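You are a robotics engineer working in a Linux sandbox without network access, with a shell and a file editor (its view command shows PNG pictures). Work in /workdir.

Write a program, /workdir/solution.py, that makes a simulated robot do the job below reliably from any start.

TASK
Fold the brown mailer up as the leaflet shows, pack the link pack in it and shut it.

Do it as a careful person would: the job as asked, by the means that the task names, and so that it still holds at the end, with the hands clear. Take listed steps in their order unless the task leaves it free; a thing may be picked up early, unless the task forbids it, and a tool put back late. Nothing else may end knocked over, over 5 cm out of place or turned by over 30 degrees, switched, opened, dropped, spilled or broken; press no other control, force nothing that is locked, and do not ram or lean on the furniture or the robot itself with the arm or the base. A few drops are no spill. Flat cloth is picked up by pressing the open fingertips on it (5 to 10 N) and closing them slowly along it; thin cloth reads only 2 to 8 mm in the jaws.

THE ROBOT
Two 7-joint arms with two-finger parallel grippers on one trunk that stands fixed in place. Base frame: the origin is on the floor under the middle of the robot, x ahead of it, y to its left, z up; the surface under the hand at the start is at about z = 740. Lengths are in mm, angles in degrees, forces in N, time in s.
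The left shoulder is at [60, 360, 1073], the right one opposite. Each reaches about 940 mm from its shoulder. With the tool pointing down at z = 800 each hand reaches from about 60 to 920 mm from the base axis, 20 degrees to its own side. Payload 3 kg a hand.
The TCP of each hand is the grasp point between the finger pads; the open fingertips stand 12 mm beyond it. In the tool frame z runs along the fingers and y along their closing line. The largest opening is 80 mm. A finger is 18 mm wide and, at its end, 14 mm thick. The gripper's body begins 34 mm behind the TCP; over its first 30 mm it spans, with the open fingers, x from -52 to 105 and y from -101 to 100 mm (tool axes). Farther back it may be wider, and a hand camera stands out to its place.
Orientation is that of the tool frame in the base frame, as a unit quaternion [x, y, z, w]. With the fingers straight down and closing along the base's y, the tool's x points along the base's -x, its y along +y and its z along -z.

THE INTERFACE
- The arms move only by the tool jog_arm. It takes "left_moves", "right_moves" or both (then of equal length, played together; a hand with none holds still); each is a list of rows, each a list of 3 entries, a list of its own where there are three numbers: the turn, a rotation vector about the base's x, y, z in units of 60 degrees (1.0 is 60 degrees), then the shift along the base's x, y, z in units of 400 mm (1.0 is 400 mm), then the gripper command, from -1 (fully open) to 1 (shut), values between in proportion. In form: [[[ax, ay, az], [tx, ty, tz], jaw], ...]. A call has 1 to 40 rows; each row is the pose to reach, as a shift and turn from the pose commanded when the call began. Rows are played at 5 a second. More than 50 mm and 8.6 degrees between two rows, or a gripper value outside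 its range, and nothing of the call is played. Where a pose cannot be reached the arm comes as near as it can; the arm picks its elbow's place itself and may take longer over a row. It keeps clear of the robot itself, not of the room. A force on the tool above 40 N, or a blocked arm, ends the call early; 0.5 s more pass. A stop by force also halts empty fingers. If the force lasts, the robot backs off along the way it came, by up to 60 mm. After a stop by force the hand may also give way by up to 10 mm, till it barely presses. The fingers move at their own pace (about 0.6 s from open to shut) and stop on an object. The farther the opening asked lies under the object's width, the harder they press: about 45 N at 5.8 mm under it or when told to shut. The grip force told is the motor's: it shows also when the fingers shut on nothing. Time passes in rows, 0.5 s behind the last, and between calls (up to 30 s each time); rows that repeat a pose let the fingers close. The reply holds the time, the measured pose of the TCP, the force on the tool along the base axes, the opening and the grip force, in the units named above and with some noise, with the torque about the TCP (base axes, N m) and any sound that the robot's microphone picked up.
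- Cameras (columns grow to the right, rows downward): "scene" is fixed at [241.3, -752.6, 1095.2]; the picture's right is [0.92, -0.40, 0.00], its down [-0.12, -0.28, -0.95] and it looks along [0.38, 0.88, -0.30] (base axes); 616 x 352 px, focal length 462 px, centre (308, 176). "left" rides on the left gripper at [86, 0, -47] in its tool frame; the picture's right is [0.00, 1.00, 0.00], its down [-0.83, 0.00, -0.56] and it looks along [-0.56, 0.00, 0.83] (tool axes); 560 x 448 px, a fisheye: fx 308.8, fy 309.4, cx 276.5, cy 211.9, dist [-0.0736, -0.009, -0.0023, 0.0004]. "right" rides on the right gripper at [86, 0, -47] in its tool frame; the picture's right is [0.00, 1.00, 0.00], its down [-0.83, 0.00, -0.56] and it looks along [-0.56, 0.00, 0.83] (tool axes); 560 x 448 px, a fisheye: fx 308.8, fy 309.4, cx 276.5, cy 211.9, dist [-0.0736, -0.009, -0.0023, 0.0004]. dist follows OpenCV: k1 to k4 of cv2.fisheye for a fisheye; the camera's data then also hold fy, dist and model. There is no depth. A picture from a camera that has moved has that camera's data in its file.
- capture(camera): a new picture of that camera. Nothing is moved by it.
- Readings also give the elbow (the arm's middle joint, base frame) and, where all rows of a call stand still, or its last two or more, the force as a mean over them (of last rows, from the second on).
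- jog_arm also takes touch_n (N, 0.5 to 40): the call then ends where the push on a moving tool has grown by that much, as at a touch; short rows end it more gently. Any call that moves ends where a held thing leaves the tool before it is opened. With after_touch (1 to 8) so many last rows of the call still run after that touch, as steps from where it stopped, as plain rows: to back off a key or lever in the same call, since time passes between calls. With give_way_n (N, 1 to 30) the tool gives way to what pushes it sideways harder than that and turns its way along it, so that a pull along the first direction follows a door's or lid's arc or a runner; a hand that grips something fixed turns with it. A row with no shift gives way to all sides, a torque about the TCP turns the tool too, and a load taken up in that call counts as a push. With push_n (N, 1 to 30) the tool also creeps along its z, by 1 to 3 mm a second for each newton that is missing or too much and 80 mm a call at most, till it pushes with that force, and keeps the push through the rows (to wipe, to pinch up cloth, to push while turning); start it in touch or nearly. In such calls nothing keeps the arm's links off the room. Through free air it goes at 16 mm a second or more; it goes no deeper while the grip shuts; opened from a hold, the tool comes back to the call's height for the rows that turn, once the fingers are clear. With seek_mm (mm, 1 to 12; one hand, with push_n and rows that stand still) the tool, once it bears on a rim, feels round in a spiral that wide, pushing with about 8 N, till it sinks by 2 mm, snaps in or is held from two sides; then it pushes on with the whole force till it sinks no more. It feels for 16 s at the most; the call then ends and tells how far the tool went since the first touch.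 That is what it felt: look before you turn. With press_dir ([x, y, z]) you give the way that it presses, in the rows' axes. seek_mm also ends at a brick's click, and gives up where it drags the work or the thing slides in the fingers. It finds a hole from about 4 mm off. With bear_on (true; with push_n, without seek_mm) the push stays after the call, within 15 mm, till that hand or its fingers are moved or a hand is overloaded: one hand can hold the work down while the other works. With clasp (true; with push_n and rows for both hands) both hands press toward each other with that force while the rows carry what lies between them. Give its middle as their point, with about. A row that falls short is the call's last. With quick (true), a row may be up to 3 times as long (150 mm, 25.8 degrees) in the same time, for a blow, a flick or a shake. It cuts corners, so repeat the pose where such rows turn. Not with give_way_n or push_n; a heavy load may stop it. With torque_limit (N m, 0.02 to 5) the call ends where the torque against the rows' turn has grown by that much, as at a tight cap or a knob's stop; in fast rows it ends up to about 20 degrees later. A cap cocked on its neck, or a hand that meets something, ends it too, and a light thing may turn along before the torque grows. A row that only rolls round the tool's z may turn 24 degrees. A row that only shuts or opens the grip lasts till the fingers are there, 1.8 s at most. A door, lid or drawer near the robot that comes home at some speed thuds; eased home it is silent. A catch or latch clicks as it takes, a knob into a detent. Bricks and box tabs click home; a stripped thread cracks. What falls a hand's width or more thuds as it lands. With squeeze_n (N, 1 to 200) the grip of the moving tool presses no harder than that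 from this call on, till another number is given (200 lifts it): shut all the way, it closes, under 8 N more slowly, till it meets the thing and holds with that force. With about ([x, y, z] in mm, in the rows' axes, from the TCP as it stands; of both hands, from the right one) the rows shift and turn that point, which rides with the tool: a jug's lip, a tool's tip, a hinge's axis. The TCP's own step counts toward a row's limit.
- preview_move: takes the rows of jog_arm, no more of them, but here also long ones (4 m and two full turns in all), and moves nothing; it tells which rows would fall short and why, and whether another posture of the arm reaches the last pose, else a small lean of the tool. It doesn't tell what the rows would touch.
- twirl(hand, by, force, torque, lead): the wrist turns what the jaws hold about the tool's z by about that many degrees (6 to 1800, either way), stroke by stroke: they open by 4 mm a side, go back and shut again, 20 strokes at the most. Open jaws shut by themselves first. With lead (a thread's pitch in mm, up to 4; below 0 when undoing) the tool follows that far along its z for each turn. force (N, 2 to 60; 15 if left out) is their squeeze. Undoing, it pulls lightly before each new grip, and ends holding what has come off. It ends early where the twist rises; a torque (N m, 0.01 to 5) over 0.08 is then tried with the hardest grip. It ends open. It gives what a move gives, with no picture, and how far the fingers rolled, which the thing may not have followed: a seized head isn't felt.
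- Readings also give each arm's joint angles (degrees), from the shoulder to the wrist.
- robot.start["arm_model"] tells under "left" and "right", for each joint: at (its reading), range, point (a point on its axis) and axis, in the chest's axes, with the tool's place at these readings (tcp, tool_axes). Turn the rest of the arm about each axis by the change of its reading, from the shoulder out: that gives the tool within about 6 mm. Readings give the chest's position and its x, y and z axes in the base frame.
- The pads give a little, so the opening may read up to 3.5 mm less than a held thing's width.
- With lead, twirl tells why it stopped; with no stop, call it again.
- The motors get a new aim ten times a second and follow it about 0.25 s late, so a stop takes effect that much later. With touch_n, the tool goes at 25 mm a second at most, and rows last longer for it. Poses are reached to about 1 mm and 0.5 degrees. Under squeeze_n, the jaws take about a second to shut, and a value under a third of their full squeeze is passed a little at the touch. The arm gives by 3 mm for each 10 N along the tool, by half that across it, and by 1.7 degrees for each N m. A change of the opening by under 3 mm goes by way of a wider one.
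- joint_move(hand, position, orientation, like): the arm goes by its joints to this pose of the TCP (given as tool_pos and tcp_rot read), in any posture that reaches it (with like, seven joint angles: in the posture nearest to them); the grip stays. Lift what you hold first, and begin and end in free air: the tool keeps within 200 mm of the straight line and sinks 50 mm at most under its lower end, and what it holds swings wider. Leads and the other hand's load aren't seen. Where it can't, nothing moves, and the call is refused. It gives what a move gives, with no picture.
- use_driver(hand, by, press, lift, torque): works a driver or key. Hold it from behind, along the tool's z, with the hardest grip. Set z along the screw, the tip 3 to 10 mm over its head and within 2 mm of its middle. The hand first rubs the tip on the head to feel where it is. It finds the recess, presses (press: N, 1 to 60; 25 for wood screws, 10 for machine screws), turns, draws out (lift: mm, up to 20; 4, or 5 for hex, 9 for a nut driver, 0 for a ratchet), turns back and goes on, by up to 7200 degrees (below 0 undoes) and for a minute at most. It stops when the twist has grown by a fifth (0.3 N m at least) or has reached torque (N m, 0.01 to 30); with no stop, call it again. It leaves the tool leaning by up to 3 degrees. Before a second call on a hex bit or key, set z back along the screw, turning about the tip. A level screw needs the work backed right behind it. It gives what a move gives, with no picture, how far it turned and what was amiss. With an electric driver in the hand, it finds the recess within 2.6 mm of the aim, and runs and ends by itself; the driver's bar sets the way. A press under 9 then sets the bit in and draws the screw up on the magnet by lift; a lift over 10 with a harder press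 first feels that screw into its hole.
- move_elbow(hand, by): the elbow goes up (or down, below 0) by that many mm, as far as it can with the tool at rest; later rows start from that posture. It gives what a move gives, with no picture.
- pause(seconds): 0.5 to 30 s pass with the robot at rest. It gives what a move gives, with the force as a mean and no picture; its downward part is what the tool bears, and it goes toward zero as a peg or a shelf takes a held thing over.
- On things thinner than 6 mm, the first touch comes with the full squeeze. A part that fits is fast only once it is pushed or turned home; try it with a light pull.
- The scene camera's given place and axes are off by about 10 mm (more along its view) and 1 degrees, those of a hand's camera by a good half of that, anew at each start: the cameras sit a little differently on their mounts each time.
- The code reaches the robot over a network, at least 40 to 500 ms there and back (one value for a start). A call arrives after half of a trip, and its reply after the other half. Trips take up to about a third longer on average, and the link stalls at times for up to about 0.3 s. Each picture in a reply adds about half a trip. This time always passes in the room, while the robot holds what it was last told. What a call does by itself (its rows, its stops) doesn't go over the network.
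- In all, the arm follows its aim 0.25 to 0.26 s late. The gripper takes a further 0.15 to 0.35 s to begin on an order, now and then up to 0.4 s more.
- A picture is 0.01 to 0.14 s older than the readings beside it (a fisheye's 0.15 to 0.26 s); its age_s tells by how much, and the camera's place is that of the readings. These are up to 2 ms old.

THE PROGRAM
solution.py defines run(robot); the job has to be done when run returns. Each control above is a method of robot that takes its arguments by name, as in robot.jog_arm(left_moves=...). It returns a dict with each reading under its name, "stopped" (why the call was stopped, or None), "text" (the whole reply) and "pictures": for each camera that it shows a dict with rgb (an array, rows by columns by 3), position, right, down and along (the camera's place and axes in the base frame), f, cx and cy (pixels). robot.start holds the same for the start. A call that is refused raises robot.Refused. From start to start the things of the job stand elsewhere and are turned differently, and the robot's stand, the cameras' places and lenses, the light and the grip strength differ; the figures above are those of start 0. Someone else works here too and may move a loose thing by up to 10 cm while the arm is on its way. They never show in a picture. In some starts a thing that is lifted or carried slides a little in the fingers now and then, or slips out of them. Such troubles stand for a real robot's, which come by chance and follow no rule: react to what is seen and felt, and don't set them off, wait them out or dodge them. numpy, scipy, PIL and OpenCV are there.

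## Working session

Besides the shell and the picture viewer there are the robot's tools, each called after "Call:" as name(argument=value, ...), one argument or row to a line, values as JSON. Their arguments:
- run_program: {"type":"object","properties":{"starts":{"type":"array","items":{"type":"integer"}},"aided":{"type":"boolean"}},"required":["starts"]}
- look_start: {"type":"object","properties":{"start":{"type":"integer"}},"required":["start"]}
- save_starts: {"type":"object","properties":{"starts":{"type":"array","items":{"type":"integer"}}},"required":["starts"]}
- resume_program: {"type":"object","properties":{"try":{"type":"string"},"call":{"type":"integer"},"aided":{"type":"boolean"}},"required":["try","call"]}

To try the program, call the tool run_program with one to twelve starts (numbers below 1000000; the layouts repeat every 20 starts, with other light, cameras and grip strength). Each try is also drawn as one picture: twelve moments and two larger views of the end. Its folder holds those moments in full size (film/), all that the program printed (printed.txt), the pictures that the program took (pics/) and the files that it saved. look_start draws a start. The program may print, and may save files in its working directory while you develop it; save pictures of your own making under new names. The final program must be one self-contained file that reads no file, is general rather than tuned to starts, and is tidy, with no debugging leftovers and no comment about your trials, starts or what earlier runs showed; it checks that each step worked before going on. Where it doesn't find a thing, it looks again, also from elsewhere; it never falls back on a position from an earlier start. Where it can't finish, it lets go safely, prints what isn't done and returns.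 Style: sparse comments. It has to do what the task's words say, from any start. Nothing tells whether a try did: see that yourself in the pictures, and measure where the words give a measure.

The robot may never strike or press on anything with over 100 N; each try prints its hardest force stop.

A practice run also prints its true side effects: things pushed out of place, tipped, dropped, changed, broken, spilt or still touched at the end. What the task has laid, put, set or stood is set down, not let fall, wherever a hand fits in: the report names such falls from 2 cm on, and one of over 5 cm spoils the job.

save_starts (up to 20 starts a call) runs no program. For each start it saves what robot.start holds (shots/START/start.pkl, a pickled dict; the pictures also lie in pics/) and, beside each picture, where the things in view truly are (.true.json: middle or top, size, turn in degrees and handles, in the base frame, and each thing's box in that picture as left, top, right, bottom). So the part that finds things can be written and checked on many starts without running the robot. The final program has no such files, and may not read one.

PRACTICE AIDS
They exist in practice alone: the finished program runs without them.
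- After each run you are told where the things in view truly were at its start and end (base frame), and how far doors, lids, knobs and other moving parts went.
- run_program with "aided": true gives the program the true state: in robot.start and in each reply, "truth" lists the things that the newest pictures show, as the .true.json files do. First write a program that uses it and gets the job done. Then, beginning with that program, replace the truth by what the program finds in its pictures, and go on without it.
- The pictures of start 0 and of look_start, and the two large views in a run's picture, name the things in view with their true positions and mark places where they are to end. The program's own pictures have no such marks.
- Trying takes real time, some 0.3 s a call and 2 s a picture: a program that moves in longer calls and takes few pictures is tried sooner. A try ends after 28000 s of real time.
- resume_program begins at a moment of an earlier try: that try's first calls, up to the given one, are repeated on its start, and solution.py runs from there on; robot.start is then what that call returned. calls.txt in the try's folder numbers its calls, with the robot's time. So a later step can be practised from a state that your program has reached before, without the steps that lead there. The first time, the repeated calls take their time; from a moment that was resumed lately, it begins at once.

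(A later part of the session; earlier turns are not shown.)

```bash
cd /workdir && cat mk && wc -l dev/*.py && cat dev/core.py
```

```text
#!/bin/sh
cd /workdir; for f in "$@"; do cat dev/$f.py; done > solution.py; python3 -m py_compile solution.py
   16 dev/cam.py
   15 dev/chk.py
  297 dev/core.py
   30 dev/dbg.py
   92 dev/dry.py
  270 dev/eye.py
   18 dev/handview.py
  568 dev/job.py
   24 dev/lay.py
  150 dev/model.py
   13 dev/overview.py
    6 dev/play.py
   33 dev/v1.py
 1532 total
import re
from collections import namedtuple
from itertools import product

import cv2
import numpy as np
from scipy.spatial.transform import Rotation as Rot

TABLE = 740.0
TIP = 12.3
SIDE = {'left': 1, 'right': -1}
OTHER = {'left': 'right', 'right': 'left'}

# az: heading of the hand's camera side; lean: fingers point that way; cant: tilt along the closing line
Pose = namedtuple('Pose', 'p az lean cant w')


class Trouble(Exception):
    pass


def require(holds, otherwise):
    if not holds:
        raise Trouble(otherwise)


def vec(*a):
    return np.array(a, float)


def sin(a):
    return np.sin(np.radians(a))


def cos(a):
    return np.cos(np.radians(a))


def wrap(a):
    return (a + 180) % 360 - 180


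def span(a, b, step):
    return np.linspace(a, b, int(abs(b - a) / step + 0.999) + 1)


def turn(q):
    return Rot.from_euler('ZYX', [q.az, -q.lean, 180 + q.cant], degrees=True)


def posed(p, R, near, w):
    az, lean, cant = R.as_euler('ZYX', degrees=True)
    return Pose(p, near + wrap(az - near), -lean, wrap(cant - 180), w)


def mix(a, b, k):
    return Pose(*(u + (v - u) * k for u, v in zip(a[:4], b)), b.w)


def moved(q, d):
    return q._replace(p=q.p + d)


def raised(q, height):
    return moved(q, vec(0, 0, max(0, TABLE + height - q.p[2])))


def backed(q, by):
    return moved(q, turn(q).apply([0, 0, -by]))


def about(q, point, axis, angle):
    """The pose q turned about a line."""
    R = Rot.from_rotvec(axis * angle, degrees=True)
    return posed(point + R.apply(q.p - point), R * turn(q), q.az, q.w)


def path(a, way, step=30, swing=7):
    out = []
    for b in way:
        b = b._replace(az=a.az + wrap(b.az - a.az))
        angle = np.linalg.norm(vec(*b[1:4]) - a[1:4])
        n = max(1, int(max(np.linalg.norm(b.p - a.p) / step, angle / swing) + 0.999))
        out += [mix(a, b, k / n) for k in range(1, n + 1)]
        a = b
    return out


class Frame:
    """Axes on the table; for the mailer x runs along its front and y toward the lid."""

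    def __init__(self, x, y, yaw):
        self.c, self.yaw = vec(x, y, TABLE), yaw
        self.R = vec((cos(yaw), -sin(yaw), 0), (sin(yaw), cos(yaw), 0), (0, 0, 1))

    def at(self, *p):
        return self.c + self.dir(*p)

    def dir(self, *d):
        return vec(*d) @ self.R.T

    def local(self, p):
        return (p - self.c) @ self.R

    def pose(self, p, az, lean=0, cant=0, w=0, off=(0, 0, TIP)):
        """The pose that puts the tool's point off at p."""
        q = Pose(self.at(*p), az + self.yaw, lean, cant, w)
        return moved(q, -turn(q).apply(off))


class Room:
    """What the arms and the card have to keep clear of."""

    def __init__(self):
        self.edge, self.leaflet, self.pack, self.outboard = None, None, None, {'left': 505, 'right': 700}

    def gap(self, p):
        gap = np.full(p.shape[:-1], 1e3)
        if self.leaflet:
            x, y, z = np.moveaxis(self.leaflet.local(p), -1, 0)
            gap = np.max([z * cos(54) - y * sin(54), abs(x) - 215, z - 270], axis=0)
        if self.pack:
            gap = np.minimum(gap, np.linalg.norm(np.maximum(abs(self.pack.local(p)) - (48, 26, 30), 0), axis=-1))
        return gap


class Chain:
    """Kinematics of one arm, for many postures at once."""
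    HAND = np.array([(0, 75, -65), (0, -75, -65), (0, 0, -65), (92, 0, -56), (0, 0, -140), (0, 0, -215)], float)
    RADII = vec(38, 38, 50, 22, 60, 62, 75, 85, 100)

    def __init__(self, h, start):
        m = start['arm_model'][h]
        chest, axes = vec(*start['chest position']), np.array(start['chest axes'])
        self.h, self.at = h, vec(*m['at'])
        self.points, self.tcp = chest + np.array(m['point']) @ axes, chest + vec(*m['tcp']) @ axes
        self.axes, self.tool = np.array(m['axis']) @ axes, (np.array(m['tool_axes']) @ axes).T
        self.low, self.high = np.array(m['range']).T

    def forward(self, q):
        R, t, axes, points = np.tile(np.eye(3), (len(q), 1, 1)), np.zeros((len(q), 3)), [], []
        for a, p, by in zip(self.axes, self.points, (q - self.at).T):
            axes.append(R @ a)
            points.append(R @ p + t)
            R = R @ Rot.from_rotvec(np.outer(by, a), degrees=True).as_matrix()
            t = points[-1] - R @ p
        return R @ self.tcp + t, R @ self.tool, np.stack(axes, 1), np.stack(points, 1)

    def strain(self, q):
        return abs(2 * q - self.low - self.high) / (self.high - self.low)

    def solve(self, q, pose, rounds, free=1):
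        """Least joint motion toward the pose, as the arm makes it in a jog; also gives what is left."""
        for _ in range(rounds):
            p, R, axes, points = self.forward(q)
            e = np.c_[(pose.p - p) / 300, (turn(pose) * Rot.from_matrix(R).inv()).as_rotvec()]
            left = np.linalg.norm(e, axis=1, keepdims=True)
            J = np.concatenate([np.cross(axes, p[:, None] - points) / 300, axes], 2)
            WJ = J * (free / (1 + 20 * self.strain(q) ** 12))[..., None]
            e = e * 0.4 / np.maximum(left, 0.4)
            step = WJ @ np.linalg.solve(J.transpose(0, 2, 1) @ WJ + 1e-4 * np.eye(6), e[..., None])
            q = np.clip(q + np.degrees(step[..., 0]), self.low, self.high)
        return q, left[:, 0]

    def balls(self, q):
        p, R, _, points = self.forward(q)
        elbow, wrist = points[:, 3], points[:, 5]
        return np.concatenate([p[:, None] + self.HAND @ R.transpose(0, 2, 1), np.stack([wrist, (wrist + elbow) / 2, elbow], 1)], 1)

    def room_left(self, q, room):
        c = self.balls(q)
        return (np.minimum(room.gap(c), room.outboard[self.h] - c[..., 1] * SIDE[self.h]) - self.RADII).min(1)

    def cost(self, q, room):
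        elbow = self.forward(q)[3][:, 3, 1] * SIDE[self.h]
        return ((self.strain(q) ** 8).sum(1) + (np.maximum(25 - q[:, 5], 0) / 25) ** 2 + ((elbow - 335 + 25 * SIDE[self.h]) / 200) ** 2
                + np.maximum(3 - self.room_left(q, room), 0))

    def posture(self, way, room):
        """The posture at the first pose from which the whole way is easiest, with its cost and all postures on the way."""
        x, y = (way[0].p - self.points[0])[:2]
        bearing = -SIDE[self.h] * np.degrees(np.arctan2(y, x))
        q = np.array([(bearing - c, 25, c, 125, e, 45, g) for c in (-30, -15, 0, 15, 30, 45) for e in (-70, 0, 70) for g in (-150, -45, 60)])
        q, left = self.solve(q, way[0], 25, vec(1, 1, 0, 1, 1, 1, 1))
        cost, trail = self.cost(q, room) + 1e3 * left, [q]
        for pose in path(way[0], way[1:], 50, 14):
            q, left = self.solve(q, pose, 4)
            cost = np.maximum(cost, self.cost(q, room) + 1e3 * left)
            trail.append(q)
        return cost.min(), np.array(trail)[:, cost.argmin()]


class Arms:
    def __init__(self, robot):
        self.robot, self.r, self.room, self.heard = robot, robot.start, Room(), ''
        self.cmd, self.holds = {}, dict.fromkeys(SIDE)
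        self.chain = {h: Chain(h, robot.start) for h in SIDE}
        for h in SIDE:
            self.sync(h)

    def place(self, h):
        return vec(*self.r[h + '_tool_pos'])

    def point(self, h, off=(0, 0, TIP)):
        return self.place(h) + Rot.from_quat(self.r[h + '_tcp_rot']).apply(off)

    def force(self, h):
        return vec(*self.r[h + '_ft_force'])

    def width(self, h):
        return self.r[h + '_grip_width']

    def sync(self, h):
        az, w = (self.cmd[h].az, self.cmd[h].w) if h in self.cmd else (180, self.width(h))
        self.cmd[h] = posed(self.place(h), Rot.from_quat(self.r[h + '_tcp_rot']), az, w)

    def call(self, name, **kw):
        try:
            self.r = getattr(self.robot, name)(**kw)
        except self.robot.Refused as why:
            raise Trouble('a move was refused: %s' % why)
        self.heard += ' '.join(re.findall(r'heard:.*', self.r['text']))
        return self.r['stopped']

    def rows(self, h, poses):
        a = self.cmd[h]
        back, last, out = turn(a).inv(), np.zeros(3), []
        for b in poses:
            v = (turn(b) * back).as_rotvec(degrees=True)
            last = min(v, v * (1 - 360 / max(np.linalg.norm(v), 1e-6)), key=lambda u: np.linalg.norm(u - last))
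            out.append([(last / 60).tolist(), ((b.p - a.p) / 400).tolist(), float(np.clip(1 - b.w / 40, -1, 1))])
        return out

    def play(self, h, poses, **kw):
        """Tells whether the rows ended at the touch that was asked for."""
        while poses:
            stopped = self.call('jog_arm', **{h + '_moves': self.rows(h, poses[:40])}, **kw)
            self.cmd[h], done = poses[:40][-1], 40
            if stopped:
                self.sync(h)
                if 'as was asked' in stopped:
                    return True
                # A flap that springs out of the jaws also counts as a thing leaving them.
                require('left the tool' in stopped and not any(self.holds[g] for g in SIDE if g + ' hand' in stopped), stopped)
                done = int((re.findall(r'row (\d+)', stopped) or [40])[0])
            poses = poses[done:]
        return False

    def go(self, h, *way, step=30, swing=7, **kw):
        touched = self.play(h, path(self.cmd[h], way, step, swing), **kw)
        if np.linalg.norm(self.place(h) - self.cmd[h].p) > 7 + np.linalg.norm(self.force(h)) / 2:
            self.sync(h)
            raise Trouble('the %s arm fell short' % h)
        return touched

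    def shift(self, h, d, **kw):
        return self.go(h, moved(self.cmd[h], d), **kw)

    def grip(self, h, w, **kw):
        self.play(h, [self.cmd[h]._replace(w=w)], **kw)

    def stay(self, h, n=3, **kw):
        self.play(h, [self.cmd[h]] * n, **kw)

    def rise(self, h, height):
        q = self.cmd[h]
        if q.p[2] < TABLE + height - 1:
            self.play(h, path(q, [raised(q, min(height, q.p[2] - TABLE + 15)), raised(q, height)], 40))
            self.sync(h)

    def cost(self, h, way):
        return self.chain[h].posture(way, self.room)[0]

    def fly(self, h, *way, height=130):
        """Goes by the joints to the first pose or above it, in the posture that suits the whole way."""
        first = raised(way[0], height)
        cost, trail = self.chain[h].posture((first, *way), self.room)
        require(cost < 8, 'the %s arm cannot reach' % h)
        self.rise(h, height)
        stopped = self.call('joint_move', hand=h, position=first.p.tolist(), orientation=turn(first).as_quat().tolist(), like=trail[0].tolist())
        self.sync(h)
        require(not stopped, stopped)

    def park(self, h, height=170):
        rest = Pose(vec(440, 340 * SIDE[h] - 30, TABLE + 290), 180, 15, 0, 0)
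        if np.linalg.norm(self.place(h) - rest.p) > 10:
            self.fly(h, rest, height=height)

    def bear(self, h, force):
        require(self.shift(h, vec(0, 0, -15), touch_n=3, step=2), 'the %s hand found nothing to bear on' % h)
        self.stay(h, 5, push_n=force, bear_on=True, press_dir=[0, 0, -1])
        self.sync(h)

    def let_go(self, h, w=36, back=45):
        self.holds[h] = None
        self.grip(h, w)
        self.go(h, backed(self.cmd[h], back), step=15)
```

```bash
cd /workdir && cat dev/eye.py
```

```text
def blank_panels():
    """Name: parent, a point of the crease, the crease's direction, outline."""
    def both(half):
        return half + [(-x, y) for x, y in half[::-1]]
    panels = {'base': (None, (0, 0), (0, 0), both([(83.3, -51.5), (83.3, 51.5)])),
              'front': ('base', (0, -51.5), (-1, 0), both([(80, -99.5), (80, -51.5)])),
              'back': ('base', (0, 51.5), (1, 0), both([(80, 51.5), (80, 99.4)])),
              'lid': ('back', (0, 99.4), (1, 0), both([(72, 99.4), (72, 199)])),
              'tuck': ('lid', (0, 199), (1, 0), both([(67, 199), (67, 221), (64, 231), (57, 238), (47, 241)]))}
    ear = [(80, 54.3), (123, 54.3), (127, 58), (127, 81), (103, 95), (80, 97)]
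    for h, s in SIDE.items():
        for name, parent, outline in (
                ('back ear', 'back', ear), ('front ear', 'front', [(x, -y) for x, y in ear]),
                ('outer', 'base', [(83.3, -53), (131.3, -53), (131.3, 53), (83.3, 53)]),
                ('top', h + ' outer', [(131.3, -49), (138.1, -49), (138.1, 49), (131.3, 49)]),
                ('inner', h + ' top', [(138.1, -49), (184, -46), (184, 46), (138.1, 49)]),
                ('wing', 'lid', [(72, 102), (80, 104), (92, 113), (111, 143), (111, 179), (72, 191)])):
            panels[h + ' ' + name] = parent, (-s * outline[0][0], 0), (0, s), [(-s * x, y) for x, y in outline]
    return panels


PANELS = blank_panels()


def frame_of(state):
    return Frame(state['x'], state['y'], state['yaw'])


def mailer_faces(state):
    """Both faces of every panel, in the base frame."""
    B = frame_of(state)
    frames, faces = {None: (B.R, B.at(0, 0, 1.5))}, []
    for name, (parent, point, axis, outline) in PANELS.items():
        R, t = frames[parent]
        fold = R @ cv2.Rodrigues(vec(*axis, 0) * np.radians(state.get(name, 0)))[0]
        frames[name] = fold, t + (R - fold)[:, :2] @ point
        middle = outline @ fold.T[:2] + frames[name][1]
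        faces += [middle + 1.5 * fold[:, 2], middle - 1.5 * fold[:, 2]]
    return faces


def pack_faces(state):
    low = frame_of(state).at(*[(x, y, state.get('z', 0)) for x, y in ((-47.5, -26), (47.5, -26), (47.5, 26), (-47.5, 26))])
    top = low + (0, 0, 30)
    return [top] + [np.array([low[i - 1], low[i], top[i], top[i - 1]]) for i in range(4)]


def grown(mask, by):
    if by < 0:
        return ~grown(~mask, -by)
    return cv2.distanceTransform((~mask).astype(np.uint8), cv2.DIST_L2, 5) < by + 0.5


def tints(rgb):
    log = np.log(cv2.GaussianBlur(rgb.astype(np.float32), (0, 0), 0.8) + 4)
    return log[..., 0] - log[..., 2], log[..., 1] - (log[..., 0] + log[..., 2]) / 2, log[..., 1]


class Camera:
    """A hand camera, with the mat's colour as it sees it and the error of its mount."""

    def __init__(self, picture):
        warm, green, light = tints(picture['rgb'])
        lit = light > 3.2
        mat = lit & (warm < np.percentile(warm[lit], 5) + 0.2)
        self.warm, self.green, self.light = (np.median(t[mat]) for t in (warm, green, light))
        self.mount = np.zeros(7)


class View:
    """One picture as rays: to the rim of a thing, to the thing itself and to the ground beside it."""

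    def __init__(self, camera, picture):
        self.camera, self.picture = camera, picture
        warm, green, light = tints(picture['rgb'])
        warm, green, lit = warm - camera.warm, green - camera.green, light > 2.7
        self.mat = grown(grown(lit & (warm < 0.24) & (green > -0.12), -2), 2)
        self.paper = grown(grown((warm > 0.42) & (warm < 0.87) & (green > -0.1) & (light > camera.light), -2), 2)
        card = lit & (warm > 0.87) & (green > -0.1)
        self.card = self.samples(card, self.mat, warm - 0.55)
        self.pack = self.samples(grown(grown(grown(green < -0.24, -1), 12), -11), self.mat | card, -0.2 - green)

    def samples(self, mask, ground, level):
        count, label, stats, _ = cv2.connectedComponentsWithStats(grown(grown(mask, -1), 1).astype(np.uint8))
        beside = np.bincount(label[grown(ground, 3)], minlength=count)
        mask = ((beside > 25) & (stats[:, 4] > 200) & (np.arange(count) > 0))[label]
        ground = ground & ~mask
        near, rim = grown(mask, 3) & grown(ground, 3), []
        for du, dv in ((1, 0), (0, 1)):
            beyond = np.roll(level, (-dv, -du), (0, 1))
            v, u = np.nonzero((near & (level * beyond < 0))[:-2, :-2])
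            rim.append(np.c_[u, v] + np.outer(level[v, u] / (level - beyond)[v, u], (du, dv)))
        sets = np.vstack(rim), np.argwhere(grown(mask, -2))[:, ::-1], np.argwhere(grown(ground, -2) & grown(mask, 90))[:, ::-1]
        sets = [s[np.random.default_rng(0).permutation(len(s))[:n]] for s, n in zip(sets, (600, 200, 400))]
        return self.rays(np.vstack(sets)), np.repeat((0, 1, -1), [len(s) for s in sets])

    def rays(self, pixels):
        p = self.picture
        d = (pixels - (p['cx'], p['cy'])) / (p['f'], p['fy'])
        r = np.linalg.norm(d, axis=1) + 1e-9
        a = np.linspace(0, 1.4, 500)
        a = np.interp(r, a * np.polyval([*p['dist'][::-1], 1], a * a), a)
        return np.c_[d * (np.sin(a) / r)[:, None], np.cos(a)]

    def eye(self):
        p, mount = self.picture, self.camera.mount
        R = np.c_[p['right'], p['down'], p['along']]
        return p['position'] + R @ mount[:3], R @ cv2.Rodrigues(np.radians(mount[3:6]))[0]

    def on_table(self, rays, height=0):
        place, R = self.eye()
        rays = rays @ R.T
        rays = rays[rays[:, 2] < -0.2]
        return place + rays * (TABLE + height - place[2]) / rays[:, 2:]

    def misfit(self, thing, faces):
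        """How many pixels each ray lies on the wrong side of the faces' outline."""
        (rays, kind), (place, R) = getattr(self, thing), self.eye()
        sizes = np.array([len(f) for f in faces])
        first, corners = np.cumsum(sizes) - sizes, (np.vstack(faces) - place) @ R
        after = np.arange(len(corners)) + 1
        after[first + sizes - 1] = first
        n = np.cross(corners, corners[after])
        inward = np.sum(n * np.repeat(np.add.reduceat(corners, first), sizes, 0), 1)
        n /= np.copysign(np.linalg.norm(n, axis=1), -inward)[:, None]
        out = np.maximum.reduceat(n @ rays.T, first).min(0) * self.picture['f'] - self.camera.mount[6]
        return np.where(kind, np.maximum(out * kind - 1, 0), out)


FACES = {'card': mailer_faces, 'pack': pack_faces}


def settle(errors, doubt, scales):
    """Robust least squares for a change that is expected to be within doubt."""
    x = np.zeros(len(doubt))
    for scale in scales:
        e = errors(x * doubt)
        J = np.array([errors((x + d) * doubt) - e for d in np.diag(0.02 / doubt)]).T * doubt / 0.02
        weighted = J.T / (1 + (e / scale) ** 2) / (3 * scale) ** 2
        x -= np.linalg.solve(weighted @ J + np.eye(len(x)), weighted @ e + x)
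    return x * doubt


def all_errors(thing, views, state):
    faces = FACES[thing](state)
    return np.concatenate([v.misfit(thing, faces) for v in views])


def fit(thing, views, state, doubt, scales=(16, 12, 8, 6, 4, 3, 2, 1.5, 1, 1, 1)):
    """The state nearby that explains the views best; doubt names the numbers that may change."""
    def changed(by):
        return {**state, **{k: state.get(k, 0) + d for k, d in zip(doubt, by)}}
    return changed(settle(lambda by: all_errors(thing, views, changed(by)), vec(*doubt.values()), scales))


def mismatch(thing, views, state):
    errors = all_errors(thing, views, state)
    return np.mean(np.minimum(abs(errors) / 5, 1) ** 2) if len(errors) > 300 else 1


def search(thing, views, state):
    """Finds the thing, folded as in state, wherever it lies and however it is turned."""
    seen = np.vstack([v.on_table(rays[kind > 0], 10) for v in views for rays, kind in [getattr(v, thing)]])
    require(len(seen) > 50, 'the %s is not in sight' % thing)
    guesses = []
    for yaw in range(-180, 180, 20):
        guess = {**state, 'x': 0, 'y': 0, 'yaw': yaw}
        guess['x'], guess['y'], _ = seen.mean(0) - np.vstack(FACES[thing](guess)[:10]).mean(0)
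        guesses.append(fit(thing, views, guess, dict(x=100, y=100, yaw=20), (60, 60, 40, 30, 20, 14, 10, 7, 5)))
    best = min(guesses, key=lambda g: mismatch(thing, views, g))
    return fit(thing, views, best, dict(x=30, y=30, yaw=15))


def calibrate(views, state):
    """Finds the errors of the cameras' mounts from several views of the flat blank."""
    cameras = list(dict.fromkeys(v.camera for v in views))

    def placed(by):
        for camera, mount in zip(cameras, by[3:].reshape(-1, 7)):
            camera.mount = mount
        return {**state, **{k: state[k] + d for k, d in zip(('x', 'y', 'yaw'), by)}}
    doubt = vec(30, 30, 10, *(8, 8, 8, 1, 1, 1, 0.5) * len(cameras))
    return placed(settle(lambda by: all_errors('card', views, placed(by)), doubt, (10, 6, 4, 3, 2, 1, 1, 0.7, 0.7, 0.7)))


def measure_room(room, views):
    """The table's near edge, the wall beside it and the line on which the leaflet stands."""
    def spots(v, mask):
        return v.on_table(v.rays(np.argwhere(mask)[:, ::-1]))[:, :2]
    mat = np.vstack([spots(v, grown(v.mat, -2))[::7] for v in views])
    room.edge = np.percentile(mat[abs(mat[:, 1]) < 300, 0], 0.2) - 5
    room.outboard['left'] = np.percentile(mat[:, 1], 99.9) + 100
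    rim = np.vstack([spots(v, v.paper & grown(v.mat, 3)) for v in views])
    rim = rim[(abs(rim[:, 0] - room.edge - 390) < 190) & (abs(rim[:, 1]) < 390)]
    lines = [(a, abs(rim @ (cos(a), sin(a)) - d) < 4) for a in range(-30, 31) for d in range(450, 1000, 3)]
    a, on = max(lines, key=lambda line: line[1].sum())
    if on.sum() > 150:
        along = np.percentile(rim[on] @ (-sin(a), cos(a)), (2, 98)).mean()
        room.leaflet = Frame(*np.mean(rim[on] @ (cos(a), sin(a))) * vec(cos(a), sin(a)) + along * vec(-sin(a), cos(a)), a - 90)


def view_pose(target, az, lean, far):
    q = Pose(vec(0, 0, 0), az, lean, 0, 0)
    return moved(q, target - turn(q).apply(vec(86, 0, -47) + far * vec(-sin(26), 0, cos(26))))


class Sight:
    """Where the mailer and the pack lie and how the mailer is folded, as the hand cameras show it."""
    PLACE = dict(x=15, y=15, yaw=6)
    FITS = 0.12

    def __init__(self, A):
        self.A, self.cameras, self.state, self.options = A, {}, None, {}

    def frame(self):
        return frame_of(self.state)

    def view(self, h):
        picture = self.A.robot.capture(camera=h)['pictures'][h]
        if h not in self.cameras:
            self.cameras[h] = Camera(picture)
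        return View(self.cameras[h], picture)

    def overview(self, attempt):
        x, y = ((440, 210), (520, 160), (400, 270))[attempt % 3]
        for h in SIDE:
            self.A.fly(h, Pose(vec(x, y * SIDE[h], TABLE + 370), 180, 22, 0, 0), height=290)
        return [self.view(h) for h in SIDE]

    def expect(self, options):
        """Names the creases now in work, each with its angle in every outcome that is to be told apart."""
        self.options = options

    def outcomes(self):
        return [self.state] + [{**self.state, **dict(zip(self.options, angles))} for angles in zip(*self.options.values())]

    def read(self, views, guesses):
        loose = {**self.PLACE, **dict.fromkeys(self.options, 15)}
        guesses = [fit('card', views, g, loose, (16, 10, 6, 4, 3, 2)) for g in guesses]
        best = min(guesses, key=lambda g: mismatch('card', views, g) + 0.004 * (g is not guesses[0]))
        best = fit('card', views, best, {**{k: 3 for k in PANELS if abs(best[k]) > 1}, **loose}, (3, 2, 1.5, 1, 1, 1))
        return best if mismatch('card', views, best) < self.FITS else None

    def look(self, expected={}):
        """Looks from where the hands are; the mailer has to lie about where it was believed to."""
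        self.state.update(expected)
        views, before = [self.view(h) for h in SIDE], self.frame()
        state = self.read(views, self.outcomes())
        require(state, 'the mailer does not look as it should')
        self.state, B = state, frame_of(state)
        require(np.linalg.norm(B.c - before.c) < 15 and abs(wrap(B.yaw - before.yaw)) < 7, 'the mailer has moved')
        return B

    def find(self, attempt):
        """Looks over the whole table."""
        views = self.overview(attempt)
        state = self.read(views, self.outcomes()) or self.read(views, [search('card', views, g) for g in self.outcomes()])
        require(state, 'the mailer is not to be made out')
        self.state = state
        self.find_pack(views)

    def find_pack(self, views):
        """Notes the pack's place, if the views show it."""
        if sum(np.sum(v.pack[1] == 0) for v in views) > 80:
            state = search('pack', views, {})
            if mismatch('pack', views, state) < self.FITS:
                self.A.room.pack = frame_of(state)
                return self.A.room.pack
```

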